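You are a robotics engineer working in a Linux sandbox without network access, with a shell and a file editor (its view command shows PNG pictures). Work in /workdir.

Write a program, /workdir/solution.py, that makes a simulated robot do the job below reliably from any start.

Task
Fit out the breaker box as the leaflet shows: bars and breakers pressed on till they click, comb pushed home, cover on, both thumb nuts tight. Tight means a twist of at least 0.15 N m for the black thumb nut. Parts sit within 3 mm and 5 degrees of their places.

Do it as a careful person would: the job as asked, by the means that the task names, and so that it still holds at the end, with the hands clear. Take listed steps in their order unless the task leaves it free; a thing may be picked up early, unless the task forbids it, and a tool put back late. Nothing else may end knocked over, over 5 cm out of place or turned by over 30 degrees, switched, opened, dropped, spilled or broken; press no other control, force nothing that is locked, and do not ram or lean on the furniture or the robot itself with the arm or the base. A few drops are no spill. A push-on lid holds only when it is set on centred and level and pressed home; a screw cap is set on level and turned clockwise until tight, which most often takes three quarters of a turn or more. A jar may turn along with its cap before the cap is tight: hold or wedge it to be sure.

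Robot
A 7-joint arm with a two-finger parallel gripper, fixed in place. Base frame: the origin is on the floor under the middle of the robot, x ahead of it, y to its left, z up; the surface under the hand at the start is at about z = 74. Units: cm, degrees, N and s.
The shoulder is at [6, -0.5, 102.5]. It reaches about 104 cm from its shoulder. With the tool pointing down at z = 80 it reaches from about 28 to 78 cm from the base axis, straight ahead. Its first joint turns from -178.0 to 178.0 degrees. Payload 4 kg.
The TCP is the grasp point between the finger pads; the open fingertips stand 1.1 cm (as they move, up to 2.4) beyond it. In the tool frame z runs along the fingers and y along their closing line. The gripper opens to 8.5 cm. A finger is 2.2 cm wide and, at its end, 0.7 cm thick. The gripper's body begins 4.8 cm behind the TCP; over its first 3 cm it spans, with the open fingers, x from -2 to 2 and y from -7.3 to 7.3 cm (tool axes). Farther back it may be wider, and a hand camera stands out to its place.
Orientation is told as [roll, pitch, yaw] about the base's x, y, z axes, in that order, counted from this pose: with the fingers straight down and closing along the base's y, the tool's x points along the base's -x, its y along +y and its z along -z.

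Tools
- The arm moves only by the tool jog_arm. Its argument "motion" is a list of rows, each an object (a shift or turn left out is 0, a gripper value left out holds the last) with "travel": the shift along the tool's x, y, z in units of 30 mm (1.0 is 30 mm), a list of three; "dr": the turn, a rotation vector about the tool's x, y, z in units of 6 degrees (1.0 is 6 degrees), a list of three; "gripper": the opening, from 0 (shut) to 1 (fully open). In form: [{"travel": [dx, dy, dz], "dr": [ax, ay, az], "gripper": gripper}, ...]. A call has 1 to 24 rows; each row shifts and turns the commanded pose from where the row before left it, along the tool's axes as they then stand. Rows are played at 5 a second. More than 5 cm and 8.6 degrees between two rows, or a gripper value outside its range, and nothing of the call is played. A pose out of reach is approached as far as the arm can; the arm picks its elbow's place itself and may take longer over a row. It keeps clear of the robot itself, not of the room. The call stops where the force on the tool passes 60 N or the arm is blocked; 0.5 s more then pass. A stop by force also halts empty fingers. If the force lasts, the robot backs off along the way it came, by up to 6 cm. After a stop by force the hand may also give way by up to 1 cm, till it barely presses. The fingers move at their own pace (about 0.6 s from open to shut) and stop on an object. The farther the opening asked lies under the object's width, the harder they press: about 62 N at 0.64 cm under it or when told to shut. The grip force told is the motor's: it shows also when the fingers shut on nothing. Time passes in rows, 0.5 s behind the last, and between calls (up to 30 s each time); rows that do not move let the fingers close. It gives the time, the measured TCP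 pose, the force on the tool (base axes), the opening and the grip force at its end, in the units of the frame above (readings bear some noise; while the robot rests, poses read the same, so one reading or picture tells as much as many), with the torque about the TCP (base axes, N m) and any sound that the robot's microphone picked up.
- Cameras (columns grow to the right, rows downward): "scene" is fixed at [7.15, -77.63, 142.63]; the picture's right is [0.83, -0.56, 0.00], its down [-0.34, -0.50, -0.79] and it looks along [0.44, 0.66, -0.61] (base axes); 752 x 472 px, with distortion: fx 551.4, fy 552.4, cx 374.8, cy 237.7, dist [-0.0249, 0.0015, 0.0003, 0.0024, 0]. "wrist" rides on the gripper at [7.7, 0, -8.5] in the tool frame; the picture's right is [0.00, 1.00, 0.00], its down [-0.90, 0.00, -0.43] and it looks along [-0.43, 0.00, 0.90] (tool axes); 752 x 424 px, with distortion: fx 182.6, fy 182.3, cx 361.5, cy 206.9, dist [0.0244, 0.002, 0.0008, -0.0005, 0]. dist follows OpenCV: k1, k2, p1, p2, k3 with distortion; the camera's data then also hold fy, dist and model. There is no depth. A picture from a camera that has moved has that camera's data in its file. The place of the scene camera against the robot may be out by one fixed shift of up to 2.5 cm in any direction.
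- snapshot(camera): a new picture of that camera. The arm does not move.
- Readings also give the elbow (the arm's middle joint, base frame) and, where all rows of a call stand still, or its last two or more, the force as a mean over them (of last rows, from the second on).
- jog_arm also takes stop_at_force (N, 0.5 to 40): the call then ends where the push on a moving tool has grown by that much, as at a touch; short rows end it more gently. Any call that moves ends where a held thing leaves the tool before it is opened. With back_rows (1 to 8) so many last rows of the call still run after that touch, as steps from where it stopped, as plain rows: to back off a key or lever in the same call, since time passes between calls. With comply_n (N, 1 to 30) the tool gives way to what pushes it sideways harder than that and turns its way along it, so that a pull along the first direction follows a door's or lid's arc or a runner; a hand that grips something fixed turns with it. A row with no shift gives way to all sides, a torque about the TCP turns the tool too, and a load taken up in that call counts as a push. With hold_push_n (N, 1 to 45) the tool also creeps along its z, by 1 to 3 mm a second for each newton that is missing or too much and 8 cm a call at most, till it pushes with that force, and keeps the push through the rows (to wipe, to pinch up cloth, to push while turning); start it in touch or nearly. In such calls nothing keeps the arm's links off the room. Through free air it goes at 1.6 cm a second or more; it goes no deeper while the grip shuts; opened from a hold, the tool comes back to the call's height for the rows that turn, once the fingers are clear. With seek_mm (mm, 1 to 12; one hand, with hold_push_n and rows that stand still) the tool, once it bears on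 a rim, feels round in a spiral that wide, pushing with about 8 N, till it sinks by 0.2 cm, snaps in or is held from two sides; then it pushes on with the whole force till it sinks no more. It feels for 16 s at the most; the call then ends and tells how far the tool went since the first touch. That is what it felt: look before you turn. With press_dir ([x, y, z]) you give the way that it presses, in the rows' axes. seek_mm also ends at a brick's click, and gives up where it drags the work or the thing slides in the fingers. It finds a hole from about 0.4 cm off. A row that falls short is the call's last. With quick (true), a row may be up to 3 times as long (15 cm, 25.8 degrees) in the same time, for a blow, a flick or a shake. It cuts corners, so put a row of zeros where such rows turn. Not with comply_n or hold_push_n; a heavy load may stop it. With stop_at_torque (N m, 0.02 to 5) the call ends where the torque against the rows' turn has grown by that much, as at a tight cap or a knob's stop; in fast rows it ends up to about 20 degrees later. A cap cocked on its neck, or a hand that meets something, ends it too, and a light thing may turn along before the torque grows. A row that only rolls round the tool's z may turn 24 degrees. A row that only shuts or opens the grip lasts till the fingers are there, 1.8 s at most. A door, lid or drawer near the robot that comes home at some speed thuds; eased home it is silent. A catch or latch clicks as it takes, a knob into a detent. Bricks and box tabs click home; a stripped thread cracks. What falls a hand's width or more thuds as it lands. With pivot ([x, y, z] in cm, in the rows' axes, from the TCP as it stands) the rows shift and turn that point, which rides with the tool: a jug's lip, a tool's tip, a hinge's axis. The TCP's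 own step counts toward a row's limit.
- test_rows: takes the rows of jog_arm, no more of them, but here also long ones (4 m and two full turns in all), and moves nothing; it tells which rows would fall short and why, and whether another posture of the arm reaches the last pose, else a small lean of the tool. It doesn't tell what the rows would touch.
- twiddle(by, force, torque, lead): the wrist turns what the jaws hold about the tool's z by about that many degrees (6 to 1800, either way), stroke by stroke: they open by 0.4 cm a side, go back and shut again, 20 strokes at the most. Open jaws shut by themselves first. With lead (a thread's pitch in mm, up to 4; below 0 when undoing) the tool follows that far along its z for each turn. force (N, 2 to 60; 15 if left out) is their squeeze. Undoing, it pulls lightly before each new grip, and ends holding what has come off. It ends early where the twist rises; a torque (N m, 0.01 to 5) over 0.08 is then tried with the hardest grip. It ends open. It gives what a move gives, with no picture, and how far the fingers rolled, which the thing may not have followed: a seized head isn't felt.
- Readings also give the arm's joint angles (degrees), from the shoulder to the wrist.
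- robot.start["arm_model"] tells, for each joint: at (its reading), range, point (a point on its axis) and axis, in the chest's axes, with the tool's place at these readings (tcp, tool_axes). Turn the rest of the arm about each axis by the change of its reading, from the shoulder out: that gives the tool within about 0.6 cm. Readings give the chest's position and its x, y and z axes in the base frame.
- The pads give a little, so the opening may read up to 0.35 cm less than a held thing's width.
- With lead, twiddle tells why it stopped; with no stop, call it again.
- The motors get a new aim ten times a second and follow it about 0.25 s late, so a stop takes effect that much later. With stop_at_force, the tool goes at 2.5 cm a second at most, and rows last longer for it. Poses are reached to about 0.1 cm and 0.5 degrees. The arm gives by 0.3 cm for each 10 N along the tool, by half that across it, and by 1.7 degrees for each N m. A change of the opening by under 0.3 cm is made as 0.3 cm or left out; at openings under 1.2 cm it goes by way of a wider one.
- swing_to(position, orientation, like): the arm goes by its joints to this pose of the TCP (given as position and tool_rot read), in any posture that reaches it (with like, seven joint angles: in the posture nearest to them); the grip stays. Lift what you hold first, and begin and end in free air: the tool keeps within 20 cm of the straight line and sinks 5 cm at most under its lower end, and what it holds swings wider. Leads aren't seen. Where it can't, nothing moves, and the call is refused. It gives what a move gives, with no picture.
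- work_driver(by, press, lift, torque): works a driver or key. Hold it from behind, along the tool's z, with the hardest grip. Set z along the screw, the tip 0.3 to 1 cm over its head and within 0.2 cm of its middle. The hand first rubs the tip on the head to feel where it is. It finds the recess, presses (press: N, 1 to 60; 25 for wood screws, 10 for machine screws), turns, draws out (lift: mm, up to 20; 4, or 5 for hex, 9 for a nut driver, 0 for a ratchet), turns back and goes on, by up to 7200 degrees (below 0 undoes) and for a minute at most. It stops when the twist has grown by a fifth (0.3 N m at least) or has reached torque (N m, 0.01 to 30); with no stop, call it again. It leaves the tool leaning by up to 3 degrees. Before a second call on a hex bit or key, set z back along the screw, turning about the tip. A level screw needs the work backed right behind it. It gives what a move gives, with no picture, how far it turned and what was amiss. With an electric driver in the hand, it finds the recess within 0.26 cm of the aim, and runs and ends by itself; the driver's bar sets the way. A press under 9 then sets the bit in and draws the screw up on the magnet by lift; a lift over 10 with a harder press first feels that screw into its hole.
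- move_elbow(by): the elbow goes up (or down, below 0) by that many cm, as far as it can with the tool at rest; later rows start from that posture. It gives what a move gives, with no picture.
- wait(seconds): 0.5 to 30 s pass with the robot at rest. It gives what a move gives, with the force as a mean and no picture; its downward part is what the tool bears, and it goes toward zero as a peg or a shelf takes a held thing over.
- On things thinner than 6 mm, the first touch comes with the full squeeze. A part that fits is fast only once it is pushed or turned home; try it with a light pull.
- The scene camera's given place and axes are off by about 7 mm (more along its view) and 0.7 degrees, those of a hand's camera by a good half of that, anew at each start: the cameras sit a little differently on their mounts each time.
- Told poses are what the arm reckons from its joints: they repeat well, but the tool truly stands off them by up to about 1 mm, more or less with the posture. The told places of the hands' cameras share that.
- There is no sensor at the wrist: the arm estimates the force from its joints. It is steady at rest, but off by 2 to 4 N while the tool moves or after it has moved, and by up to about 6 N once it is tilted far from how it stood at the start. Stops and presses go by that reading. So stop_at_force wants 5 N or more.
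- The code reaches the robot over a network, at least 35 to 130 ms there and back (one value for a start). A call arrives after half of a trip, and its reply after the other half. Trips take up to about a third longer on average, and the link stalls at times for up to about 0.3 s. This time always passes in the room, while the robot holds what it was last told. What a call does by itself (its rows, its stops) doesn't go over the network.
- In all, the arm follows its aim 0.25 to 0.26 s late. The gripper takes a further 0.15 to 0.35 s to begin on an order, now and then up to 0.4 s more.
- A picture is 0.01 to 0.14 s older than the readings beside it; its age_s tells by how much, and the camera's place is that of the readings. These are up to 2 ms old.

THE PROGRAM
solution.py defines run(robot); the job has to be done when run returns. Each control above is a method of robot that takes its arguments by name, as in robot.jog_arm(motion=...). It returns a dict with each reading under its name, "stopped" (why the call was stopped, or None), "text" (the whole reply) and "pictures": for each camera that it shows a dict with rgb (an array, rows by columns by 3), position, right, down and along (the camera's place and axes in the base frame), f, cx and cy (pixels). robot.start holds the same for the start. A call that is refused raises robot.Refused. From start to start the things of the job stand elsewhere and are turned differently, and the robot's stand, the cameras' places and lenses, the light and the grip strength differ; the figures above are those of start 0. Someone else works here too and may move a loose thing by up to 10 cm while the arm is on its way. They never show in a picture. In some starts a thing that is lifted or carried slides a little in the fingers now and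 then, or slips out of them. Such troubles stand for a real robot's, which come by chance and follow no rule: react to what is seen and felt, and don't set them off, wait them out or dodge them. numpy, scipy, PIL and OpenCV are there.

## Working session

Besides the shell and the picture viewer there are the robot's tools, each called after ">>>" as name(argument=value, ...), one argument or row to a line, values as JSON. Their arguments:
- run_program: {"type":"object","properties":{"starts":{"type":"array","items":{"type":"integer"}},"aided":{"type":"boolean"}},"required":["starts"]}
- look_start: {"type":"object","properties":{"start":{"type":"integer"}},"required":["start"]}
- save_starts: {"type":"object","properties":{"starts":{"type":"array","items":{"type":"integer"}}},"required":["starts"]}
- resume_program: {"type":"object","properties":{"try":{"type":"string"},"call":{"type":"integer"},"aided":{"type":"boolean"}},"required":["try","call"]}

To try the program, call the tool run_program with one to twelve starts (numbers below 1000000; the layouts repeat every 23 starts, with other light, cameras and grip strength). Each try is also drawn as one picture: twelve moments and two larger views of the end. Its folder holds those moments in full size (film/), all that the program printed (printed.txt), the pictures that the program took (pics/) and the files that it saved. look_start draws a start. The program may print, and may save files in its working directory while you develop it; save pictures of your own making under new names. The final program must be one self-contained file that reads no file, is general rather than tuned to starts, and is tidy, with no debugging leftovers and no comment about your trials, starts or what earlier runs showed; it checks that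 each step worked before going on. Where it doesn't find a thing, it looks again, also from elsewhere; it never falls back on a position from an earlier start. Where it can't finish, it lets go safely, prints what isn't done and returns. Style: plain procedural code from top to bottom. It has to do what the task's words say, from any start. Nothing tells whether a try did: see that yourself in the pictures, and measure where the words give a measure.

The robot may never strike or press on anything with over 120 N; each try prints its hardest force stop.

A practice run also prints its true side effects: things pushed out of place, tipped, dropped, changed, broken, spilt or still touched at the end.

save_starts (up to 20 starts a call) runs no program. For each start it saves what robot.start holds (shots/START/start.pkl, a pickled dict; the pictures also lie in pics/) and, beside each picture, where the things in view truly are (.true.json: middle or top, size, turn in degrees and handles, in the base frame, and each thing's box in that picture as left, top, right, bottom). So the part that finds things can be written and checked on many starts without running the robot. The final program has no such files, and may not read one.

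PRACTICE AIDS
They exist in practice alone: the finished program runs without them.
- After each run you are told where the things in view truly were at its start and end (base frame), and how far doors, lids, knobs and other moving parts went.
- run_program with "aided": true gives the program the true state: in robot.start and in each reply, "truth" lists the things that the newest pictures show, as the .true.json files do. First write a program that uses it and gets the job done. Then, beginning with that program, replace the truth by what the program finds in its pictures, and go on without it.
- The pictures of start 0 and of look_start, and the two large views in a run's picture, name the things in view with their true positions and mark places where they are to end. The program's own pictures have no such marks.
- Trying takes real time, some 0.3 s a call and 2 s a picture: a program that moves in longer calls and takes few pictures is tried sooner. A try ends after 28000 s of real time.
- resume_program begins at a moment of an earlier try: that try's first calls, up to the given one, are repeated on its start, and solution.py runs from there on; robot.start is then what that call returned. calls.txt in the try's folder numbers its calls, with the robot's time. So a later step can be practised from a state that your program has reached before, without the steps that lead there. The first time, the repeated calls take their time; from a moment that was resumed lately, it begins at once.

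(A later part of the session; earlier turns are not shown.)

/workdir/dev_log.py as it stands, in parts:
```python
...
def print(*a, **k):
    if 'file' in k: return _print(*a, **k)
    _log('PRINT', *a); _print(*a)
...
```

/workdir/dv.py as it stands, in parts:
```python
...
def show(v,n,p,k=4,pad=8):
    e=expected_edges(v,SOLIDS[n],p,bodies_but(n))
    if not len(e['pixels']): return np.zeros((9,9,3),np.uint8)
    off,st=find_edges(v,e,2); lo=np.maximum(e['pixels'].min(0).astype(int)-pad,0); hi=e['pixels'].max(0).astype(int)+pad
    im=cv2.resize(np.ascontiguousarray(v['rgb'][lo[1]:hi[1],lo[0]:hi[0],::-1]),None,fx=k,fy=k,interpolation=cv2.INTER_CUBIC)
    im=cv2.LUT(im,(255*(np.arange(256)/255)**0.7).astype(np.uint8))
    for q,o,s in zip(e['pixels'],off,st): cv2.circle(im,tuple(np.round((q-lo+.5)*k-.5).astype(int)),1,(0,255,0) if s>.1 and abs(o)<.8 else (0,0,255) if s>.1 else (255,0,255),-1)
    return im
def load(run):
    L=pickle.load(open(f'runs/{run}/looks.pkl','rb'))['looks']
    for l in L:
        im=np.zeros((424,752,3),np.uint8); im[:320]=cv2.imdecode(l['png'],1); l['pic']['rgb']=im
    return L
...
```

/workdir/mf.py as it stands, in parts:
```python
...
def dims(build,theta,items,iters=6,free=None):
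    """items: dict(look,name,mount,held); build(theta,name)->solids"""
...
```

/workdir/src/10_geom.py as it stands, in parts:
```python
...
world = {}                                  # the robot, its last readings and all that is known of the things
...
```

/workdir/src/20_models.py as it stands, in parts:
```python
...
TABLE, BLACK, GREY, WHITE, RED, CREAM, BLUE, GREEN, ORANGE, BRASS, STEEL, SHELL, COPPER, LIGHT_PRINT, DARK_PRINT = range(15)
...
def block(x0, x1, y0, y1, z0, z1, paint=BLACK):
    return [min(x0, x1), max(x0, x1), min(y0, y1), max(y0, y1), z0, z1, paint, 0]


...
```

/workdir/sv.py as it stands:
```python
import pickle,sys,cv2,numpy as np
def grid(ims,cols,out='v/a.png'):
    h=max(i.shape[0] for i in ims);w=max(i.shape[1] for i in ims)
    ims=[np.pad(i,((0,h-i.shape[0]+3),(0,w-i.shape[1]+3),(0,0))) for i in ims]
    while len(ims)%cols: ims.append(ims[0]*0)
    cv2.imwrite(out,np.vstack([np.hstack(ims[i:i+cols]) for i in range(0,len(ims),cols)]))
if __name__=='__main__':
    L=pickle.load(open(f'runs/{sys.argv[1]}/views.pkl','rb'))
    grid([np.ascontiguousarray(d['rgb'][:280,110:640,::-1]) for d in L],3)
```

```bash
cd /workdir; cat src/30_vision.py src/32_fit.py
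```

```text
# ---------------------------------------------------------------- pictures and model fitting

def project(view, points):
    """Pixels of points in the base frame."""
    local = apply(inverse(view['told'] @ world['mount']), points)
    depth = np.maximum(local[..., 2], 0.5)
    x, y = np.clip(local[..., 0] / depth, -4, 4), np.clip(local[..., 1] / depth, -4, 4)
    fx, fy, cx, cy, k1, k2, p1, p2 = view['lens']
    r2 = x * x + y * y
    gain = 1 + k1 * r2 + k2 * r2 * r2
    return np.stack([(x * gain + 2 * p1 * x * y + p2 * (r2 + 2 * x * x)) * fx + cx,
                     (y * gain + p1 * (r2 + 2 * y * y) + 2 * p2 * x * y) * fy + cy], -1)


def eye(view):
    return (view['told'] @ world['mount'])[:3, 3]


def sample(image, pixels):
    """Values of an image at pixels of any shape; zero outside."""
    flat = pixels.reshape(-1, 2).astype(np.float32)
    grid = np.pad(flat, ((0, 1024 - len(flat) % 1024), (0, 0))).reshape(-1, 1024, 2)
    values = cv2.remap(image, grid, None, cv2.INTER_LINEAR)
    return values.reshape((-1,) + image.shape[2:])[:len(flat)].reshape(pixels.shape[:-1] + image.shape[2:])


def make_view(picture):
    """A picture of the hand camera with the gripper masked out."""
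    axes = Rotation.from_matrix(np.column_stack([picture['right'], picture['down'], picture['along']])).as_matrix()
    view = {'told': frame(picture['position'], axes), 'rgb': picture['rgb'],
            'lens': (picture['f'], picture['fy'], picture['cx'], picture['cy'], *picture['dist'][:4])}
    view['free'] = np.zeros(view['rgb'].shape[:2], np.float32)
    view['free'][4:int(picture['cy'] + 0.54 * picture['fy']), 4:-4] = 1
    mask_out(view, hand_solids(world['width'])[:10], world['tcp'])
    balance(view)
    return view


def mask_out(view, solids, pose):
    hidden = np.zeros(view['free'].shape, np.uint8)
    for box in apply(pose, corners(solids)):
        cv2.fillConvexPoly(hidden, cv2.convexHull(np.round(project(view, box)).astype(np.int32)), 1)
    view['free'] *= 1 - cv2.dilate(hidden, np.ones((7, 7)))


def balance(view):
    """Sets a view's colours relative to the table's, which takes out the exposure and the colour cast."""
    rgb = view['rgb'].astype(np.float32)
    pixels = project(view, table_grid((world['front'], -60), (world['foot'], 60))[::3, ::3])
    colours = sample(rgb, pixels[sample(view['free'], pixels) > 0.99])
    colours = colours[(colours.mean(1) > 45) & (colours.max(1) < 240)]
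    if len(colours) > 40:
        blueness = colours[:, 2] / (colours[:, 0] + 5)
        world['table colour'] = np.median(colours[blueness >= np.percentile(blueness, 75)], 0)
    view['image'] = rgb / world['table colour']


def cast(origin, rays, bodies):
    """What the rays meet first: distance in ray lengths, body, paint and the face's normal."""
    depth = np.full(len(rays), np.inf)
    owner = np.full(len(rays), -1)
    paint = np.full(len(rays), TABLE)
    normal = np.tile(Z, (len(rays), 1))
    length = np.linalg.norm(rays, axis=1)
    for index, (solids, pose) in enumerate(bodies):
        low, high = solids[:, 0:6:2], solids[:, 1:6:2]
        middle = apply(pose, (low.min(0) + high.max(0)) / 2) - origin
        radius = np.linalg.norm(high.max(0) - low.min(0)) / 2
        near = np.flatnonzero(middle @ middle - (rays @ middle / length) ** 2 < radius ** 2)
        if not len(near):
            continue
        start = apply(inverse(pose), origin)
        way = (rays[near] @ pose[:3, :3] + 1e-9)[:, None]
        a, b = (low - start) / way, (high - start) / way
        enter, leave = np.minimum(a, b), np.maximum(a, b)
        for k in np.flatnonzero(solids[:, 7]):
            off, flat = start[:2] - (low[k, :2] + high[k, :2]) / 2, way[:, 0, :2]
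            square, dot = (flat ** 2).sum(1), flat @ off
            root = dot ** 2 - square * (off @ off - ((high[k, 0] - low[k, 0]) / 2) ** 2)
            half = np.where(root > 0, np.sqrt(np.abs(root)), -1e6)
            enter[:, k, :2], leave[:, k, :2] = ((-dot - half) / square)[:, None], ((-dot + half) / square)[:, None]
        hit = enter.max(2)
        hit = np.where((hit < leave.min(2)) & (hit > 0), hit, np.inf)
        first = hit.argmin(1)
        won = np.flatnonzero(hit[np.arange(len(near)), first] < depth[near])
        rows, first = near[won], first[won]
        depth[rows], owner[rows], paint[rows] = hit[won, first], index, solids[first, 6]
        normal[rows] = pose[:3, :3].T[enter[won, first].argmax(1)]
    normal *= -np.sign((normal * rays).sum(1, keepdims=True))
    return depth, owner, paint, normal


def outline(solids, viewpoint, spacing):
    """Points along the edges of the solids, and the edges' directions."""
    points, ways = [], []
    for solid in solids[solids[:, 6] < LIGHT_PRINT]:
        low, high = solid[0:6:2], solid[1:6:2]
        levels = (low[2], high[2]) if high[2] - low[2] > 0.05 else (high[2],)
        lines = []
        if solid[7]:
            middle, radius = (low + high) / 2 * [1, 1, 0], (high[0] - low[0]) / 2
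            angles = np.linspace(0, 2 * np.pi, max(8, int(2 * np.pi * radius / spacing)), endpoint=False)
            ring = np.stack([np.cos(angles), np.sin(angles), 0 * angles], 1)
            for z in levels:
                points.append(middle + radius * ring + z * Z)
                ways.append(np.cross(Z, ring))
            toward = (viewpoint - middle) * [1, 1, 0]
            if np.linalg.norm(toward) > 1.5 * radius:
                spread = np.degrees(np.arccos(radius / np.linalg.norm(toward)))
                lines = [(middle + turn(Z, s) @ unit(toward) * radius + low[2] * Z, 2) for s in (spread, -spread)]
        else:
            lines += [((low[0], y, z), 0) for y in (low[1], high[1]) for z in levels]
            lines += [((x, low[1], z), 1) for x in (low[0], high[0]) for z in levels]
            lines += [((x, y, low[2]), 2) for x in (low[0], high[0]) for y in (low[1], high[1])]
        for start, axis in lines:
            size = high[axis] - low[axis]
            if size > 0.3:
                count = max(1, int(size / spacing))
                points.append(start + np.outer((np.arange(count) + 0.5) * size / count, np.eye(3)[axis]))
                ways.append(np.tile(np.eye(3)[axis], (count, 1)))
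    return np.vstack(points), np.vstack(ways)


def expected_edges(view, solids, pose, others):
    """The edges of a body that a picture should show, each with the contrast it should have."""
    origin = eye(view)
    spacing = max(0.2, np.linalg.norm(origin - pose[:3, 3]) / 55)
    local, ways = outline(solids, apply(inverse(pose), origin), spacing)
    points, ways = apply(pose, local), ways @ pose[:3, :3].T
    pixels = project(view, points)
    along = project(view, points + 0.01 * ways) - pixels
    keep = (sample(view['free'], pixels) > 0.99) & (np.linalg.norm(along, axis=1) * spacing > 0.008)
    points, ways, pixels, along = points[keep], ways[keep], pixels[keep], along[keep]
    across = unit(along)[:, ::-1] * [1, -1]
    side = unit(np.cross(ways, points - origin))
    rate = ((project(view, points + 0.01 * side) - pixels) * across).sum(1) * 100
    offsets = np.array([-1.8, -0.05, 0.05, 1.8])[:, None, None] * (side / rate[:, None])
    rays = points - origin + offsets
    depth, owner, paint, normal = cast(origin, rays.reshape(-1, 3), [(solids, pose)] + others)
    depth, owner, paint, normal = depth.reshape(4, -1), owner.reshape(4, -1), paint.reshape(4, -1), normal.reshape(4, -1, 3)
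    depth = np.where(owner < 0, np.abs((TABLE_Z - origin[2]) / rays[..., 2]), depth)
    shade = PAINTS[paint] * (0.75 + 0.25 * normal[..., 2:])
    alike = [(paint[i] == paint[i + 1]) & ((normal[i] * normal[i + 1]).sum(1) > 0.9) for i in range(3)]
    seen = (np.abs(np.minimum(depth[1], depth[2]) - 1) < 0.004) & ((owner[1] == 0) | (owner[2] == 0))
    step = np.maximum(depth[1], depth[2]) > 1.03
    keep = seen & (~alike[1] | step) & alike[0] & alike[2]
    # Shadows blur the edges in hollow corners and those against the table.
    hollow = (1 / depth[0] + 1 / depth[3] > 2.002) & ~step
    clearness = np.where(hollow, 0.3, np.where((paint[1] == TABLE) | (paint[2] == TABLE), 0.6, 1))
    return {'points': points[keep], 'pixels': pixels[keep], 'across': across[keep], 'clearness': clearness[keep],
            'contrast': (shade[2] - shade[1])[keep], 'same': (paint[1] == paint[2])[keep]}


def find_edges(view, edges, reach):
    """How far across each expected edge the picture has one, and how strong that is."""
    offsets = np.arange(-reach - 1.5, reach + 1.6, 0.5)
    across, rows = edges['across'], np.arange(len(edges['across']))
    line = edges['pixels'][:, None] + offsets[None, :, None] * across[:, None]
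    along = (across[:, ::-1] * [1, -1])[:, None]
    profile = sum(sample(view['image'], line + k * along) for k in (-1, 0, 1)) / 3
    level = profile.mean((1, 2), keepdims=True) + 0.02
    profile = (profile / level) ** 1.5 * level / 1.5 / (0.35 + 0.8 * level)
    slope = (profile[:, 4:] - profile[:, :-4]) * 0.5 + (profile[:, 3:-1] - profile[:, 1:-3])
    offsets = offsets[3:-3]
    signed = (slope * unit(edges['contrast'])[:, None]).sum(2)
    sure = (np.linalg.norm(edges['contrast'], axis=1) > 0.6) & ~edges['same']
    response = np.where(sure[:, None], signed, np.linalg.norm(slope, axis=2))
    left, middle, right = response[:, :-2], response[:, 1:-1], response[:, 2:]
    peaks = np.sqrt(np.where((middle >= left) & (middle > right), np.maximum(middle, 0), 0))
    centre = np.zeros(len(rows))
    if reach > 3:
        # All edges first vote for one common shift of the picture.
        shifts = np.mgrid[-reach:reach + 0.1, -reach:reach + 0.1].reshape(2, -1)
        shifts = across @ shifts[:, np.linalg.norm(shifts, axis=0) <= reach - 1]
        votes = peaks @ np.exp(-0.5 * ((offsets[:, None] - offsets) / 1.2) ** 2)
        centre = shifts[:, votes[rows[:, None], np.round((shifts - offsets[0]) * 2).astype(int)].sum(0).argmax()]
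    best = (peaks * np.exp(-0.5 * ((offsets - centre[:, None]) / min(reach, 3)) ** 2)).argmax(1)
    left, middle, right = left[rows, best], middle[rows, best], right[rows, best]
    fine = np.clip(0.25 * (right - left) / np.maximum(2 * middle - left - right, 1e-6), -0.25, 0.25)
    return offsets[best] + fine, peaks[rows, best] ** 2

def bodies_but(*names):
    return [(SOLIDS[name], pose) for name, pose in world['poses'].items() if name not in names]


def edge_equations(view, name, pose, reach):
    """Misfits of a thing's edges in a picture, their weights, and how they change with its pose and the camera's."""
    edges = expected_edges(view, SOLIDS[name], pose, bodies_but(name))
    if not len(edges['points']):
        return np.zeros(0), np.zeros(0), np.zeros(0), np.zeros((0, 12))
    misfit, strength = find_edges(view, edges, reach)
    points = edges['points']
    gradient = ((project(view, points[:, None] + 0.01 * np.eye(3)) - edges['pixels'][:, None])
                * edges['across'][:, None]).sum(2) * 100
    rates = []
    for sign, axes in ((1, pose), (-1, view['told'] @ world['mount'])):
        along = sign * gradient @ axes[:3, :3]
        rates += [along, np.radians(np.cross(apply(inverse(axes), points), along))]
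    plainness = np.clip(np.linalg.norm(edges['contrast'], axis=1), 0.4, 1) * edges['clearness']
    return misfit, np.clip(strength / 0.5, 0, 1) * (strength > 0.08), plainness, np.hstack(rates)


def fit(poses, views, reaches, slack=ON_TABLE, axes=np.eye(3), calibrate=False):
    """Refines poses by the edges in the views. slack: how far shifts and turns about the given axes may go."""
    poses, size = dict(poses), 6 * len(poses) + 6
    prior, gone = np.zeros((size, size)), np.zeros(size)
    for k, pose in enumerate(poses.values()):
        own = np.kron(np.eye(2), axes.T @ pose[:3, :3]) / np.array(slack)[:, None]
        prior[6 * k:6 * k + 6, 6 * k:6 * k + 6] = own.T @ own
    prior[-6:, -6:] = np.diag(np.array([0.25] * 3 + [0.4] * 3) ** -2.0) * (1 if calibrate else 1e12)
    for reach in reaches:
        misfits, weights, rates = [], [], []
        for k, (name, pose) in enumerate(poses.items()):
            for view in views:
                misfit, weight, plainness, rate = edge_equations(view, name, pose, reach)
                wide = np.zeros((len(rate), size))
                wide[:, 6 * k:6 * k + 6], wide[:, -6:] = rate[:, :6], rate[:, 6:]
                misfits.append(misfit), weights.append(weight * np.sqrt(plainness)), rates.append(wide)
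        misfit, weight, rate = np.concatenate(misfits), np.concatenate(weights), np.vstack(rates)
        step = np.zeros(size)
        for softness in (1, 0.6, 0.4, 0.3, 0.3):
            trust = weight / (1 + ((misfit - rate @ step) / (softness * reach)) ** 2)
            step = np.linalg.solve((rate.T * trust) @ rate + prior, (rate.T * trust) @ misfit - prior @ gone)
        gone += step
        poses = {name: pose @ nudge(step[6 * k:6 * k + 6]) for k, (name, pose) in enumerate(poses.items())}
        world['mount'] = world['mount'] @ nudge(step[-6:])
    return poses


def support(name, pose, views):
    """The share of a thing's expected edges that the views show, and the number of those edges."""
    misfit, weight, plainness = (np.concatenate(part) for part in zip(
        *[edge_equations(view, name, pose, 2)[:3] for view in views]))
    return (plainness * np.minimum(2 * weight, 1) * np.exp(-0.5 * misfit ** 2)).sum() / (plainness.sum() + 2), len(misfit)


def refine(name, pose, views, enough):
    """A thing's pose, support and count of edges: where it is thought to be, unless it fits clearly better nearby."""
    held = name == world['held']
    axes = world['tcp'][:3, :3] if held else np.eye(3)
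    first = fit({name: pose}, views, (4, 3, 2, 2), FIRM_IN_HAND if held else ON_TABLE, axes)[name]
    options = [(first, *support(name, first, views))]
    shifts = 0.45 * (np.mgrid[-1:2, 0:1, 0:4] if held else np.mgrid[-1:2, -1:2, 0:1]).reshape(3, -1).T
    for degrees in (0, 8, -8):
        if max(option[1] for option in options) > enough:
            break
        for shift in shifts:
            start = frame(pose[:3, 3] + axes @ shift, turn(axes[:, 1 if held else 2], degrees) @ pose[:3, :3])
            other = fit({name: start}, views, (4, 3, 2, 2), LOOSE_IN_HAND if held else ON_TABLE, axes)[name]
            quality, edges = support(name, other, views)
            if quality > max(options[0][1] + 0.08, 0.4) and edges > 0.7 * options[0][2]:
                options.append((other, quality, edges))
    return max(options, key=lambda option: option[1])
```

```bash
cd /workdir; cat src/34_find.py; cat dv.py lk.py; cat m5.py
```

```text
# ---------------------------------------------------------------- finding things

def tones(colours):
    """Colours on a scale where differences in brightness and in hue count about alike."""
    logs = np.log(colours + 0.15)
    return np.stack([logs.mean(-1), 1.5 * (logs[..., 0] - logs[..., 1]), 1.5 * (logs[..., 2] - logs[..., 1])], -1)


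def table_grid(low, high):
    xs, ys = np.arange(low[0], high[0], CELL), np.arange(low[1], high[1], CELL)
    return np.stack(np.meshgrid(xs, ys, [TABLE_Z], indexing='ij'), -1)[:, :, 0]


def top_view(views, grid):
    """The tones at a grid of points, each mostly from the pictures that look straightest down on it."""
    total, weights = 1e-16 * np.ones(3), 1e-16
    for view in views:
        pixels, rays = project(view, grid), eye(view) - grid
        weight = (sample(view['free'], pixels) * rays[..., 2] ** 4 / (rays ** 2).sum(-1) ** 4)[..., None]
        total, weights = total + weight * sample(view['image'], pixels), weights + weight
    return tones(total / weights).astype(np.float32)


def from_above(name, pose, points):
    """The points moved up or down onto a thing or the table, and the paints there."""
    origin = np.array([0, 0, TABLE_Z + 1e4])
    depth, owner, paint, _ = cast(origin, points * [1, 1, 0] - 1e4 * Z, [(SOLIDS[name], pose)])
    return np.c_[points[:, :2], TABLE_Z + np.round(1e4 * (1 - np.where(owner == 0, depth, 1)), 1)], paint


def template(name, rotation):
    """A resting thing from above: points with their tones, and pairs of points across edges with their contrasts."""
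    pose = resting(name, rotation)
    wanted = tones(PAINTS * np.where(np.arange(len(PAINTS)) == TABLE, 0.75, 1)[:, None]).astype(np.float32)
    draw = np.random.default_rng(0)
    half = apply(pose, corners(SOLIDS[name]).reshape(-1, 3))[:, :2].max(0) + 0.9
    points, paint = from_above(name, pose, table_grid(-half, half).reshape(-1, 3))
    if name != 'base':
        points[paint == TABLE, 2] = np.percentile(points[paint != TABLE, 2], 70, method='nearest')
    share = np.bincount(paint)[paint] ** -0.3
    if 'grey' in name:
        share *= paint != TABLE
    chosen = draw.choice(len(points), 120, p=share / share.sum())
    edge, ways = outline(SOLIDS[name], np.zeros(3), 0.2)
    edge, across = apply(pose, edge), np.cross(ways @ rotation.T, Z)
    (one, first), (other, second) = (from_above(name, pose, edge + s * across) for s in (0.3, -0.3))
    one[:, 2] = other[:, 2] = np.maximum(one[:, 2], other[:, 2])
    contrast = wanted[first] - wanted[second]
    plain = (np.abs(one[:, 2] - edge[:, 2]) < 0.1) & (np.linalg.norm(contrast, axis=1) > 0.2)
    if 'grey' in name or 'black' in name:
        plain &= (first != TABLE) & (second != TABLE) | (draw.random(len(first)) < 0.4 * ('black' in name))
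    pairs = draw.choice(np.flatnonzero(plain), 100)
    return np.vstack([points[chosen], one[pairs], other[pairs]]), wanted[paint[chosen]], unit(contrast[pairs])


def resemblance(seen, wanted):
    """1 where rows of tones equal those wanted but for their brightness, 0 for bare table."""
    light = seen[..., 0].mean(-1), wanted[:, 0].mean()
    count = len(wanted)
    both = seen.reshape(seen.shape[:-2] + (-1,)) @ wanted.ravel() - count * light[0] * light[1]
    power = np.einsum('...ij,...ij', seen, seen) + (wanted ** 2).sum() - count * (light[0] ** 2 + light[1] ** 2)
    return 2 * both / power - 0.4 * np.maximum(np.abs(light[0] - light[1]) - 0.25, 0)


def candidates(name, rest, views, low, high):
    """Poses between low and high where the colours suit a thing that rests this way, with scores, the best first."""
    radius = np.linalg.norm(np.ptp(corners(SOLIDS[name]), axis=(0, 1))) / 2
    rim, stride = int((radius + 2) / CELL), 3 if radius > 9 else 2
    cells = table_grid(low - rim * CELL, high + rim * CELL)
    columns = cells.shape[1]
    spots = np.arange(cells.size // 3).reshape(cells.shape[:2])[rim:-rim:stride, rim:-rim:stride].ravel()
    cells = cells.reshape(-1, 3)
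    taken = np.zeros(len(cells), bool)
    for solids, pose in bodies_but(name):
        local, box = apply(inverse(pose), cells + 0.5 * Z), corners(solids).reshape(-1, 3)
        taken |= ((local > box.min(0)) & (local < box.max(0))).all(1)
    box = apply(resting(name, rest), corners(SOLIDS[name]).reshape(-1, 3))
    footprint = np.mgrid[-1:2, -1:2, 0:1].reshape(3, -1).T * (box.max(0) - 0.6)
    points, wanted, contrast = template(name, rest)
    levels, layer = np.unique(points[:, 2], return_inverse=True)
    maps = np.concatenate([top_view(views, cells + (z - TABLE_Z) * Z) for z in levels])
    around = (np.arange(-1, 2)[:, None] * columns + np.arange(-1, 2)).ravel()
    found = []
    for yaw in range(0, 1 if 'nut' in name else 360, 5 if radius > 9 else 10):
        offsets, under = (np.round(where @ turn(Z, yaw).T / CELL).astype(int) @ [columns, 1, 0] for where in (points, footprint))
        offsets += layer * len(cells)
        free = spots[~taken[spots[:, None] + under].any(1)]
        if not len(free):
            continue
        rough = resemblance(maps.take(free[:, None] + offsets[:40], 0), wanted[:40])
        best = np.unique(free[np.argsort(rough)[-90:], None] + around)
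        area, one, other = np.split(maps.take(best[:, None] + offsets, 0), (len(wanted), -len(contrast)), 1)
        steps = np.einsum('nij,ij->ni', one - other, contrast)
        scores = 0.4 * resemblance(area, wanted) + 0.6 * (steps / (np.abs(steps) + 0.12)).mean(1)
        found += [(scores[k], yaw, cells[best[k], :2]) for k in np.argsort(scores)[-200:]]
    distinct = []
    for score, yaw, spot in sorted(found, key=lambda entry: -entry[0])[:4000]:
        if len(distinct) < 8 and all(np.hypot(*(spot - other[2])) > 0.15 * radius + 0.5
                                     or abs(wrap(yaw - other[1])) > 25 for other in distinct):
            distinct.append((score, yaw, spot))
    return [(score, resting(name, turn(Z, yaw) @ rest, *spot)) for score, yaw, spot in distinct]


def nearest_views(views, point, count):
    return sorted(views, key=lambda view: np.linalg.norm(eye(view) - point) + 99 * (1 - sample(view['free'], project(view, point))))[:count]


def right_way_round(name, pose, views):
    """The pose or its half turn: whichever has the lever, the teeth or the label where the views show it."""
    if name == 'base' or 'bar' in name or 'nut' in name:
        return pose
    both = [pose, pose @ frame(rotation=turn(Z, 180))]
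    if pose[2, 2] < 0.9:
        return max(both, key=lambda pose: support(name, pose, views)[0])
    solids = SOLIDS[name]
    marks = solids[1:2] if name == 'cover' else solids[1:] if name == 'comb' else solids[7:8]
    spread = np.mgrid[0.15:0.9:0.1, 0.15:0.9:0.1, 1:2].reshape(3, -1).T[:, None]
    points = (marks[:, 0:6:2] + spread * (marks[:, 1:6:2] - marks[:, 0:6:2])).reshape(-1, 3)
    contrast = tones(PAINTS[int(marks[0, 6])]) - tones(PAINTS[TABLE if name == 'comb' else int(solids[0, 6])])
    return max(both, key=lambda pose: top_view(views, apply(pose, points)).mean(0) @ contrast)


def find(name, views, low, high):
    """Searches the views for a thing on the table between low and high; returns its support and its pose."""
    results = []
    for kind, rest in enumerate(RESTS[name]):
        for rank, (score, pose) in enumerate(candidates(name, rest, views, low, high)):
            score -= 0.22 * (kind > (0 if name == 'comb' or 'breaker' in name else 1 if 'bar' in name else 2))
            if results and max(result[0] for result in results) > score + (0.5 if rank else 0.85):
                break
            near = nearest_views(views, pose[:3, 3], 3)
            pose = fit({name: pose}, near, (5, 3, 2))[name]
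            results.append((score + support(name, pose, near)[0], pose))
    if not results:
        return 0.0, None
    pose = max(results, key=lambda result: result[0])[1]
    near = nearest_views(views, pose[:3, 3], 3)
    pose = refine(name, pose, near, 0.65)[0]
    pose = fit({name: right_way_round(name, pose, near[:2])}, near, (2, 2))[name]
    return support(name, pose, near)[0], pose


def find_strip(views):
    """The x of the table's front edge and of the foot of the leaflet stands."""
    grid = table_grid((28, -55), (95, 55))
    seen = top_view(views, grid)
    shown = sum(sample(view['free'], project(view, grid)) for view in views) > 0
    step = (seen[3:] - seen[:-3]) * (shown[3:] & shown[:-3])[..., None]
    warmer = step[..., 1] - step[..., 2]
    xs = grid[:-3, 0, 0] + 1.5 * CELL
    front = xs[np.clip(step[..., 0] - warmer, -0.6, 0.6).mean(1).argmax()]
    foot = np.clip(step[..., 0] + warmer, -0.2, 0.2).mean(1) * (xs > front + 18)
    return front, xs[np.argmax(foot > 0.75 * foot.max())]
import pickle,glob,sys,time
from sv import grid
for f in sorted(glob.glob('src/[1-8]*.py')): exec(compile(open(f).read(),f,'exec'))
world.update(mount=np.eye(4),poses={},front=36,foot=84,held=None,plans=0,links=(42.07,31.44,30.95),shoulder=np.array([6,0,102.47]),width=8.5)
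def mk(s):
    world['tcp']=s['tcp']; world['width']=s['width']; return make_view(s)
TN={'base':'base','cover':'cover','comb':'comb','blue':'blue bar','green':'green bar','red':'main switch','leak':'earth leakage unit','white':'white breaker','black b':'black breaker','grey':'grey breaker','nut':'nut'}
def truth(L):
    T={}
    for t in {(t['name'],tuple(t['centre'])):t for d in L for t in d['truth']}.values():
        for k,n in TN.items():
            if k in t['name']:
                if n in('grey breaker','nut'): n=('second ' if 'first '+n in T else 'first ')+n
                T[n]=t; break
    return T
centre=middle_of
def show(v,n,p,k=4,pad=8):
    e=expected_edges(v,SOLIDS[n],p,bodies_but(n))
    if not len(e['pixels']): return np.zeros((9,9,3),np.uint8)
    off,st=find_edges(v,e,2); lo=np.maximum(e['pixels'].min(0).astype(int)-pad,0); hi=e['pixels'].max(0).astype(int)+pad
    im=cv2.resize(np.ascontiguousarray(v['rgb'][lo[1]:hi[1],lo[0]:hi[0],::-1]),None,fx=k,fy=k,interpolation=cv2.INTER_CUBIC)
    im=cv2.LUT(im,(255*(np.arange(256)/255)**0.7).astype(np.uint8))
    for q,o,s in zip(e['pixels'],off,st): cv2.circle(im,tuple(np.round((q-lo+.5)*k-.5).astype(int)),1,(0,255,0) if s>.1 and abs(o)<.8 else (0,0,255) if s>.1 else (255,0,255),-1)
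    return im
def load(run):
    L=pickle.load(open(f'runs/{run}/looks.pkl','rb'))['looks']
    for l in L:
        im=np.zeros((424,752,3),np.uint8); im[:320]=cv2.imdecode(l['png'],1); l['pic']['rgb']=im
    return L
def enter(l):
    world.update({k:(dict(v) if isinstance(v,dict) else list(v) if isinstance(v,list) else v) for k,v in l['world'].items()}); SOLIDS['base']=np.vstack([MODELS['base']]+[MODELS[n]+np.r_[np.repeat(SEATS[n],2),0,0] for n in SEATS if len(l['base'])>24 and n not in world['poses'] and n not in world['lost']])
    return make_view(l['pic'])
def r_(v,n=2): return ' '.join(f"{x:.{n}f}" for x in np.ravel(v))
def six(p): return r_(p[:3,3])+' /'+r_(twist(p[:3,:3]),2)
"""lk.py run:idx[:name] ... -> v/a.png : picture with the expected edges before | after follow"""
from dv import *
ims=[]; cache={}
for a in sys.argv[1:]:
    if a.startswith('k='): K=float(a[2:]); continue
    if a.startswith('c='): C=int(a[2:]); continue
    run,i,*n=a.split(':'); L=cache.get(run) or cache.setdefault(run,load(run)); l=L[int(i)]; v=enter(l)
    n=n[0] if n else world['held'] or l['asked'][0]
    if n=='all': ims.append(np.ascontiguousarray(v['rgb'][:320,:,::-1])); continue
    n=[k for k in world['poses'] if n in k][0]
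    p0=world['poses'][n]; p,q,e=refine(n,p0,[v],.78); print(a,n,'q0 %.2f/%d'%support(n,p0,[v]),f'q {q:.2f}/{e}',six(inverse(p0)@p))
    ims+= [show(v,n,p0,globals().get('K',4),14),show(v,n,p,globals().get('K',4),14)]
grid(ims,globals().get('C',4))
from mf import *
import dv
def terr(l,n,p):
    key={v:k for k,v in TN.items()}[n.replace('first ','').replace('second ','')]; c=apply(p,[0,0,1.1]) if 'bar' in n else middle_of(n,p) if n!='base' else apply(p,[0,0,3.8])
    ts=[t for t in l['truth'] if key in t['name']]
    return c-min(ts,key=lambda t:np.linalg.norm(c-t['centre']))['centre'] if ts else np.full(3,np.nan)
if __name__=='__main__':
  for run in sys.argv[1:]:
    L=load(run); m=mounts(run,L)
    for i,l in enumerate(L):
        n=l['world']['held']
        if not n or l['asked'] is None: continue
        v=enter(l); world['mount']=m; p=world['poses'][n]; A=world['tcp'][:3,:3]
        near=fit({n:p},[v],(5,3,2,2),FIRM_IN_HAND,A)[n]; far=fit({n:p},[v],(12,6,3,2,2),LOOSE_IN_HAND,A)[n]
        print(run[-2:],i,n[:5],f"w{world['width']:.1f}",' | '.join('%.2f/%d '%support(n,x,[v])+r_(A.T@terr(l,n,x))+' '+r_(twist(A.T@x[:3,:3]@p[:3,:3].T@A),0) for x in (p,near,far)))
```

```bash
cd /workdir; export OMP_NUM_THREADS=1 OPENBLAS_NUM_THREADS=1; python lk.py k=6 c=2 024_start0:48 024_start0:51; for s in 0 1 3 5 6 7 13 14 16 19 20 21; do echo "== $s"; grep -h "comb\*" runs/024_start$s/log.txt | cut -c1-110 | head -6; done
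```

```text
024_start0:48 comb q0 0.74/60 q 0.85/68 0.14 0.00 0.31 /0.06 -2.87 0.16
024_start0:51 comb q0 0.50/60 q 0.85/68 -0.11 -0.07 0.35 /0.26 3.08 0.07
== 0
 349   583 look#47 True comb* q0.83/41 d[0.15 -0.05 -0.00 /-0.0 -0.0 -0.1] err[-0.05 -0.00 -0.00 0] | base q0.
 353   590 look#48 True comb* q0.85/68 d[0.14 0.00 0.31 /0.1 -2.9 0.2] err[-0.01 -0.01 0.29 0] | base q0.65/48
 361   632 look#49 True comb* q0.79/71 d[-0.08 0.12 0.00 /-0.0 -0.0 0.0] err[-0.12 0.08 0.31 0]
 379   668 look#51 True comb* q0.83/70 d[-0.11 -0.07 0.35 /0.3 3.1 0.1] err[-0.02 0.09 0.36 0] | base q0.70/68
 383   703 look#52 True comb* q0.85/73 d[0.01 -0.01 0.00 /-0.0 0.0 0.0] err[-0.05 0.05 0.37 0] | base q0.57/55
 391   744 look#53 True comb* q0.61/66 d[-0.06 0.15 -0.00 /-0.0 -0.0 -0.2] err[-0.18 -0.12 0.28 0]
== 1
== 3
 428   737 look#55 True comb* q0.84/77 d[-0.25 -0.02 0.53 /-0.2 3.9 -0.2] err[0.06 0.38 0.50 0] | base q0.69/7
 432   772 look#56 True comb* q0.84/72 d[0.05 0.01 0.00 /-0.0 0.0 -0.0] err[-0.02 0.33 0.51 -0] | base q0.59/6
 439   810 look#57 True comb* q0.76/76 d[0.09 -0.13 0.01 /0.0 -0.0 0.2] err[0.23 0.07 0.50 0]
 455   837 look#59 True comb* q0.81/69 d[-0.24 -0.01 0.46 /0.2 4.0 0.1] err[0.04 0.17 0.51 0] | base q0.69/676
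 459   873 look#60 True comb* q0.84/69 d[0.01 0.00 0.00 /0.0 0.0 0.1] err[0.01 0.23 0.41 0] | base q0.59/561 d
 467   914 look#61 True comb* q0.66/67 d[0.13 -0.03 0.01 /-0.0 -0.0 0.0] err[-0.05 -0.07 0.44 -0]
== 5
== 6
 341   560 look#47 True comb* q0.83/59 d[-0.17 0.07 0.43 /-0.1 3.5 -0.1] err[0.04 0.00 0.41 -0] | base q0.72/6
 345   570 look#48 True comb* q0.84/62 d[0.01 -0.02 0.00 /-0.0 0.0 0.0] err[0.07 0.03 0.39 -0] | base q0.56/54
 352   608 look#49 True comb* q0.72/62 d[-0.13 -0.01 -0.01 /0.0 -0.0 0.0] err[0.17 -0.05 0.41 0]
 368   634 look#51 True comb* q0.83/57 d[-0.14 0.06 0.52 /-0.2 4.3 -0.1] err[0.13 0.13 0.45 -0] | base q0.71/6
 372   642 look#52 True comb* q0.84/62 d[0.05 -0.02 0.00 /-0.0 0.0 0.2] err[0.05 0.10 0.48 0] | base q0.56/543
 379   680 look#53 True comb* q0.71/60 d[-0.12 0.03 -0.01 /-0.0 0.0 -0.0] err[0.24 -0.06 0.45 0]
== 7
 365   628 look#51 True comb* q0.75/65 d[-0.03 0.06 0.00 /-0.0 0.0 -0.1] err[-0.16 0.11 -0.01 -0] | base q0.79
 369   639 look#52 True comb* q0.80/62 d[0.02 0.00 0.00 /-0.0 0.0 0.0] err[-0.12 0.04 -0.01 -0] | base q0.68/5
== 13
== 14
 393   698 look#50 True comb* q0.77/48 d[-0.22 -0.03 0.17 /0.1 5.3 -0.2] err[-0.06 0.03 0.33 -0] | base q0.67/
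 397   734 look#51 True comb* q0.81/49 d[0.04 -0.02 0.00 /0.0 -0.0 0.0] err[-0.11 0.06 0.40 -0] | base q0.52/4
 404   770 look#52 True comb* q0.78/49 d[0.12 0.02 0.01 /-0.0 -0.0 0.1] err[-0.06 -0.10 0.43 0]
 421   802 look#54 True comb* q0.77/62 d[-0.11 -0.05 0.00 /-0.0 0.0 0.1] err[-0.01 0.10 -0.02 0] | base q0.67/
 425   838 look#55 True comb* q0.84/62 d[-0.08 -0.03 0.55 /-0.0 0.3 -0.1] err[-0.06 0.14 0.55 -1] | base q0.57
 432   874 look#56 True comb* q0.67/52 d[0.17 0.05 -0.68 /-0.4 -1.7 0.2] err[0.06 0.07 -0.11 0]
== 16
 358   680 look#48 True comb* q0.64/39 d[0.37 -0.09 -0.58 /0.2 -1.6 0.4] err[-0.08 -0.14 -0.34 0] | base q0.67
 362   716 look#49 True comb* q0.76/54 d[0.01 0.00 -0.00 /-0.0 0.0 -0.3] err[-0.09 -0.12 -0.39 -0] | base q0.6
== 19
 319   604 look#43 True comb* q0.68/59 d[0.15 -0.04 0.00 /-0.0 0.0 0.1] err[-0.07 0.07 -0.04 -0] | base q0.73/
 323   614 look#44 True comb* q0.84/63 d[-0.07 -0.02 0.63 /-0.1 0.1 -0.1] err[-0.01 -0.05 0.68 0] | base q0.67
 331   656 look#45 True comb* q0.78/59 d[-0.11 0.08 -0.58 /-0.7 -0.4 -0.1] err[0.04 0.14 0.10 0]
 348   686 look#47 True comb* q0.83/72 d[-0.02 -0.06 0.42 /-0.3 3.8 -0.0] err[0.01 0.01 0.42 0] | base q0.75/6
 352   695 look#48 True comb* q0.84/68 d[0.02 0.02 0.00 /-0.0 0.0 0.2] err[-0.01 -0.05 0.44 0] | base q0.64/56
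 359   732 look#49 True comb* q0.69/77 d[-0.07 -0.10 -0.01 /0.0 -0.0 -0.1] err[0.06 0.02 0.43 -0]
== 20
 411   690 look#56 True comb* q0.79/66 d[0.21 -0.08 0.00 /0.0 -0.0 -0.2] err[-0.07 -0.11 0.15 -0] | base q0.75
 415   698 look#57 True comb* q0.82/69 d[0.02 0.02 -0.00 /-0.0 -0.1 -0.0] err[0.01 -0.19 0.13 0] | base q0.54/
== 21
 345   557 look#47 True comb* q0.66/35 d[0.08 -0.03 0.07 /0.1 -0.0 1.1] err[0.14 0.02 0.47 -2] | base q0.79/59
 349   568 look#48 True comb* q0.82/45 d[-0.25 -0.02 1.21 /0.2 6.8 0.9] err[0.12 0.24 1.65 -0] | base q0.68/66
 356   606 look#49 True comb* q0.70/45 d[-0.05 0.01 -0.51 /0.0 1.8 -0.9] err[0.26 -0.08 1.02 0]
 372   630 look#51 True comb* q0.82/63 d[-0.16 0.05 0.22 /0.0 3.1 0.0] err[0.13 0.11 0.21 -0] | base q0.73/674
 376   639 look#52 True comb* q0.85/69 d[0.03 0.01 0.00 /0.0 -0.0 -0.2] err[0.04 0.10 0.19 -0] | base q0.68/54
 383   677 look#53 True comb* q0.70/67 d[-0.07 -0.12 -0.00 /0.0 0.0 0.0] err[0.11 0.10 0.22 -1]
```

View /workdir/v/a.png

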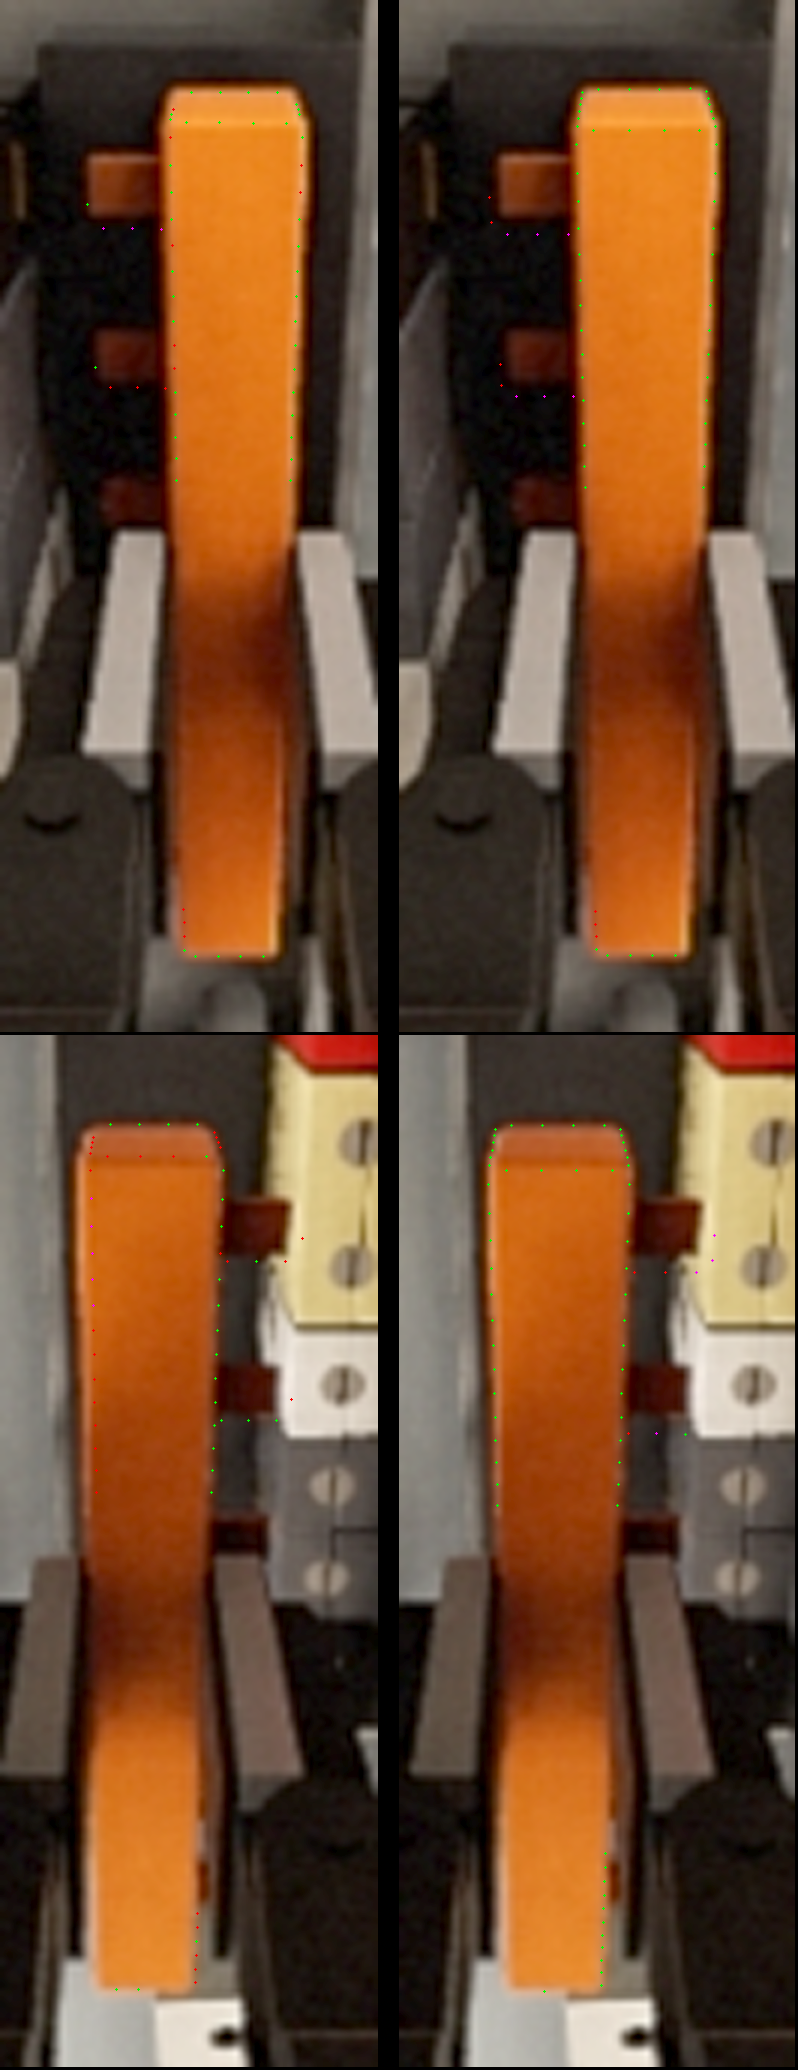

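```bash
cd /workdir; export OMP_NUM_THREADS=1 OPENBLAS_NUM_THREADS=1; python - <<'E'
import json,glob
f=glob.glob('shots/0/pics/*.true.json')
for x in f:
    d=json.load(open(x)); 
    for t in (d if isinstance(d,list) else d.get('things',d)): print({k:v for k,v in t.items() if k not in('box',)})
    break
E
grep -h -B3 " shut " runs/024_start*/log.txt | grep -v lower | awk '/GRIP/{n=$4" "$5} /shut/{print n,$4}' | sort | uniq -c | head -50; cat mf.py
```

```text
{'name': 'breaker box base', 'centre': [57.6, -17.8, 77.8], 'size': [22.0, 16.0, 7.6], 'yaw': -94.0, 'tilt': 0, 'foot_top_z': [74.0, 81.5]}
{'name': 'orange comb busbar', 'centre': [49.7, 29.7, 74.8], 'size': [11.0, 2.1, 1.6], 'yaw': -12.0, 'tilt': 0, 'foot_top_z': [74.0, 75.6]}
{'name': 'breaker box cover', 'centre': [58.5, -45.0, 76.7], 'size': [22.0, 16.0, 5.5], 'yaw': -90.0, 'tilt': 0, 'foot_top_z': [74.0, 79.5]}
{'name': 'red main switch', 'centre': [62.0, 2.4, 77.5], 'size': [3.6, 8.0, 7.1], 'yaw': -86.0, 'tilt': 0, 'foot_top_z': [74.0, 81.1]}
{'name': 'earth leakage unit', 'centre': [61.7, 9.8, 77.5], 'size': [3.6, 8.0, 7.1], 'yaw': -82.0, 'tilt': 0, 'foot_top_z': [74.0, 81.1]}
{'name': 'white breaker', 'centre': [49.8, 12.1, 77.5], 'size': [1.8, 8.0, 7.1], 'yaw': -96.0, 'tilt': 0, 'foot_top_z': [74.0, 81.1]}
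{'name': 'grey breaker', 'centre': [54.5, -3.2, 77.5], 'size': [1.8, 8.0, 7.1], 'yaw': -84.0, 'tilt': 0, 'foot_top_z': [74.0, 81.1]}
{'name': 'grey breaker', 'centre': [51.7, 22.1, 77.5], 'size': [1.8, 8.0, 7.1], 'yaw': -92.0, 'tilt': 0, 'foot_top_z': [74.0, 81.1]}
{'name': 'black breaker', 'centre': [50.9, 5.8, 77.5], 'size': [1.8, 8.0, 7.1], 'yaw': -90.0, 'tilt': 0, 'foot_top_z': [74.0, 81.1]}
{'name': 'blue neutral bar', 'centre': [62.5, 33.3, 74.7], 'size': [5.6, 1.4, 2.2], 'yaw': 179.0, 'tilt': 90, 'foot_top_z': [74.0, 75.4]}
{'name': 'green earth bar', 'centre': [60.8, 22.9, 74.7], 'size': [5.6, 1.4, 2.2], 'yaw': -112.0, 'tilt': 90, 'foot_top_z': [74.0, 75.4]}
{'name': 'black thumb nut', 'centre': [45.4, -26.1, 74.7], 'size': [2.5, 2.4, 1.4], 'yaw': 73.0, 'tilt': 0, 'foot_top_z': [74.0, 75.4]}
{'name': 'black thumb nut', 'centre': [47.2, -33.2, 74.7], 'size': [2.5, 2.4, 1.4], 'yaw': 113.0, 'tilt': 0, 'foot_top_z': [74.0, 75.4]}
{'name': 'leaflet', 'centre': [77.6, 31.0, 87.3], 'size': [42.0, 19.3, 26.5], 'yaw': 90.0, 'tilt': 0, 'foot_top_z': [74.0, 100.5]}
      2 base w3.5 3.47
      7 black breaker 4.48
      3 black breaker 4.49
      1 black breaker 4.5
      2 blue bar 1.39
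      6 blue bar 1.4
      3 blue bar 1.41
      2 blue bar 2.2
      1 blue bar 2.3
      1 blue bar 2.32
      4 blue bar 5.59
      9 blue bar 5.6
      4 blue bar 5.61
      2 comb w1.2 0.0
     17 comb w1.2 1.27
     21 comb w1.2 1.28
     19 comb w1.2 1.29
      2 comb w1.2 1.31
      4 comb w1.2 1.32
      1 comb w1.2 1.33
      1 comb w1.2 1.34
      1 comb w1.2 1.36
      1 comb w1.2 1.41
      1 earth leakage 3.55
      1 earth leakage 3.57
      7 earth leakage 4.48
      5 earth leakage 4.49
      2 earth leakage 4.5
      3 earth leakage 4.51
      5 first grey 4.48
      3 first grey 4.49
      1 first grey 4.5
      1 first grey 4.51
      2 green bar 1.39
      6 green bar 1.4
      3 green bar 1.41
      3 green bar 2.2
      3 green bar 2.21
      2 green bar 5.59
      7 green bar 5.6
      4 green bar 5.61
      1 main switch 3.57
      7 main switch 4.48
      3 main switch 4.49
      1 main switch 4.5
      1 main switch 4.51
      1 main switch 4.52
      6 second grey 4.48
      3 second grey 4.49
      1 second grey 4.5
"""joint fit of model dimensions"""
from dv import *
from scipy.spatial import cKDTree
def mounts(run,L):
    import os
    f=f'runs/{run}/mount.pkl'
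    if not os.path.exists(f):
        k=next(i for i,l in enumerate(L) if l['asked'] is not None); w=L[k]['world']; V=[]
        for l in L[:k]: l['world'].update(front=w['front'],foot=w['foot']); V.append(enter(l))
        world.update(mount=w['mount'].copy(),poses=dict(w['poses']))
        for it in range(2): world['poses'].update(fit({'base':world['poses']['base']},V[:7],(6,3,2,2),calibrate=True))
        for it in range(2): world['poses'].update(fit(world['poses'],V,(3,2,2),calibrate=True))
        pickle.dump(world['mount'],open(f,'wb'))
    return pickle.load(open(f,'rb'))
def dims(build,theta,items,iters=6,free=None):
    """items: dict(look,name,mount,held); build(theta,name)->solids"""
    keys=list(theta) if free is None else free
    for it in items:
        it['view']=enter(it['look']); it['world']=dict(world); it['world']['mount']=it['mount']; it['pose']=it.get('pose',world['poses'][it['name']])
    for rnd in range(iters):
        H=np.eye(len(keys))*4.; g=np.zeros(len(keys)); qs=[]
        for it in items:
            world.update(it['world']); n=it['name']; v=it['view']; SOLIDS[n]=np.array(build(theta,n),float)
            held=world['held']==n; slack=(.1,.05,.1,1,3,1) if held else ON_TABLE; axes=world['tcp'][:3,:3] if held else np.eye(3)
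            p=it['pose']=fit({n:it['pose']},[v],(3,2) if rnd==0 else (2,),slack,axes)[n]
            q=support(n,p,[v])[0]; qs.append(q)
            if q<.45: continue
            mis,w,_,rate=edge_equations(v,n,p,2); e=expected_edges(v,SOLIDS[n],p,bodies_but(n))
            o=eye(v); sp=max(0.2,np.linalg.norm(o-p[:3,3])/55); vp=apply(inverse(p),o); loc=outline(SOLIDS[n],vp,sp)[0]
            idx=cKDTree(loc).query(apply(inverse(p),e['points']))[1]; J=[]
            for k in keys:
                for eps in (1e-5,-1e-5):
                    l2=outline(np.array(build(dict(theta,**{k:theta[k]+eps}),n),float),vp,sp)[0]
                    if l2.shape==loc.shape and np.abs(l2-loc).max()<1e-3: break
                else: l2=loc
                J.append(((project(v,apply(p,l2[idx]))-e['pixels'])*e['across']).sum(1)/eps)
            J=np.array(J).T; A=rate[:,:6]; w=w/(1+(mis/.6)**2); own=np.kron(np.eye(2),axes.T@p[:3,:3])/np.array(slack)[:,None]
            AA=np.linalg.inv((A.T*w)@A+own.T@own); JA=(J.T*w)@A
            H+=(J.T*w)@J-JA@AA@JA.T; g+=(J.T*w)@mis-JA@AA@((A.T*w)@mis)
        d=np.linalg.solve(H,g)
        for k,x in zip(keys,d): theta[k]+=x
        print(f'q {np.mean(qs):.3f}',' '.join(f'{k}={theta[k]:.3f}' for k in keys))
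    print('sd',r_(np.sqrt(np.diag(np.linalg.inv(H))),3))
    return theta
```

```bash
cd /workdir; export OMP_NUM_THREADS=1 OPENBLAS_NUM_THREADS=1; cat > m7.py <<'E'
from mf import *
items=[]
for s in (0,3,6,7,14,19,20,21):
    run=f'024_start{s}'; L=load(run); m=L[-1]['world']['mount']
    k=0
    for i,l in enumerate(L):
        if l['asked']==('comb',) and not l['world']['held']:
            items.append(dict(look=l,name='comb',mount=m)); k+=1
            if k>2: break
print(len(items))
def build(t,n):
    return [block(-t['L'],t['L'],-t['w'],t['w'],0,t['h'],ORANGE)]+[block(x-t['tw'],x+t['tw'],t['w'],t['ty'],t['z0'],t['z1'],COPPER) for x in np.arange(-2.5,3)*t['p']]
th=dict(L=5.5,w=.64,h=1.6,tw=.25,ty=1.45,z0=.5,z1=.7,p=1.8)
dims(build,th,items,5,['L','w','tw','ty','z1','p'])
ims=[]
for it in items[::3]:
    world.update(it['world']); ims.append(show(it['view'],'comb',it['pose'],6,10))
grid(ims,4)
E
python m7.py
```

```text
20
q 0.817 L=5.490 w=0.633 tw=0.235 ty=1.443 z1=0.808 p=1.832
q 0.843 L=5.487 w=0.631 tw=0.236 ty=1.445 z1=0.801 p=1.840
q 0.843 L=5.486 w=0.631 tw=0.235 ty=1.445 z1=0.799 p=1.841
q 0.839 L=5.485 w=0.631 tw=0.230 ty=1.444 z1=0.809 p=1.840
q 0.843 L=5.485 w=0.631 tw=0.233 ty=1.445 z1=0.800 p=1.841
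sd 0.014 0.004 0.044 0.011 0.114 0.012
```

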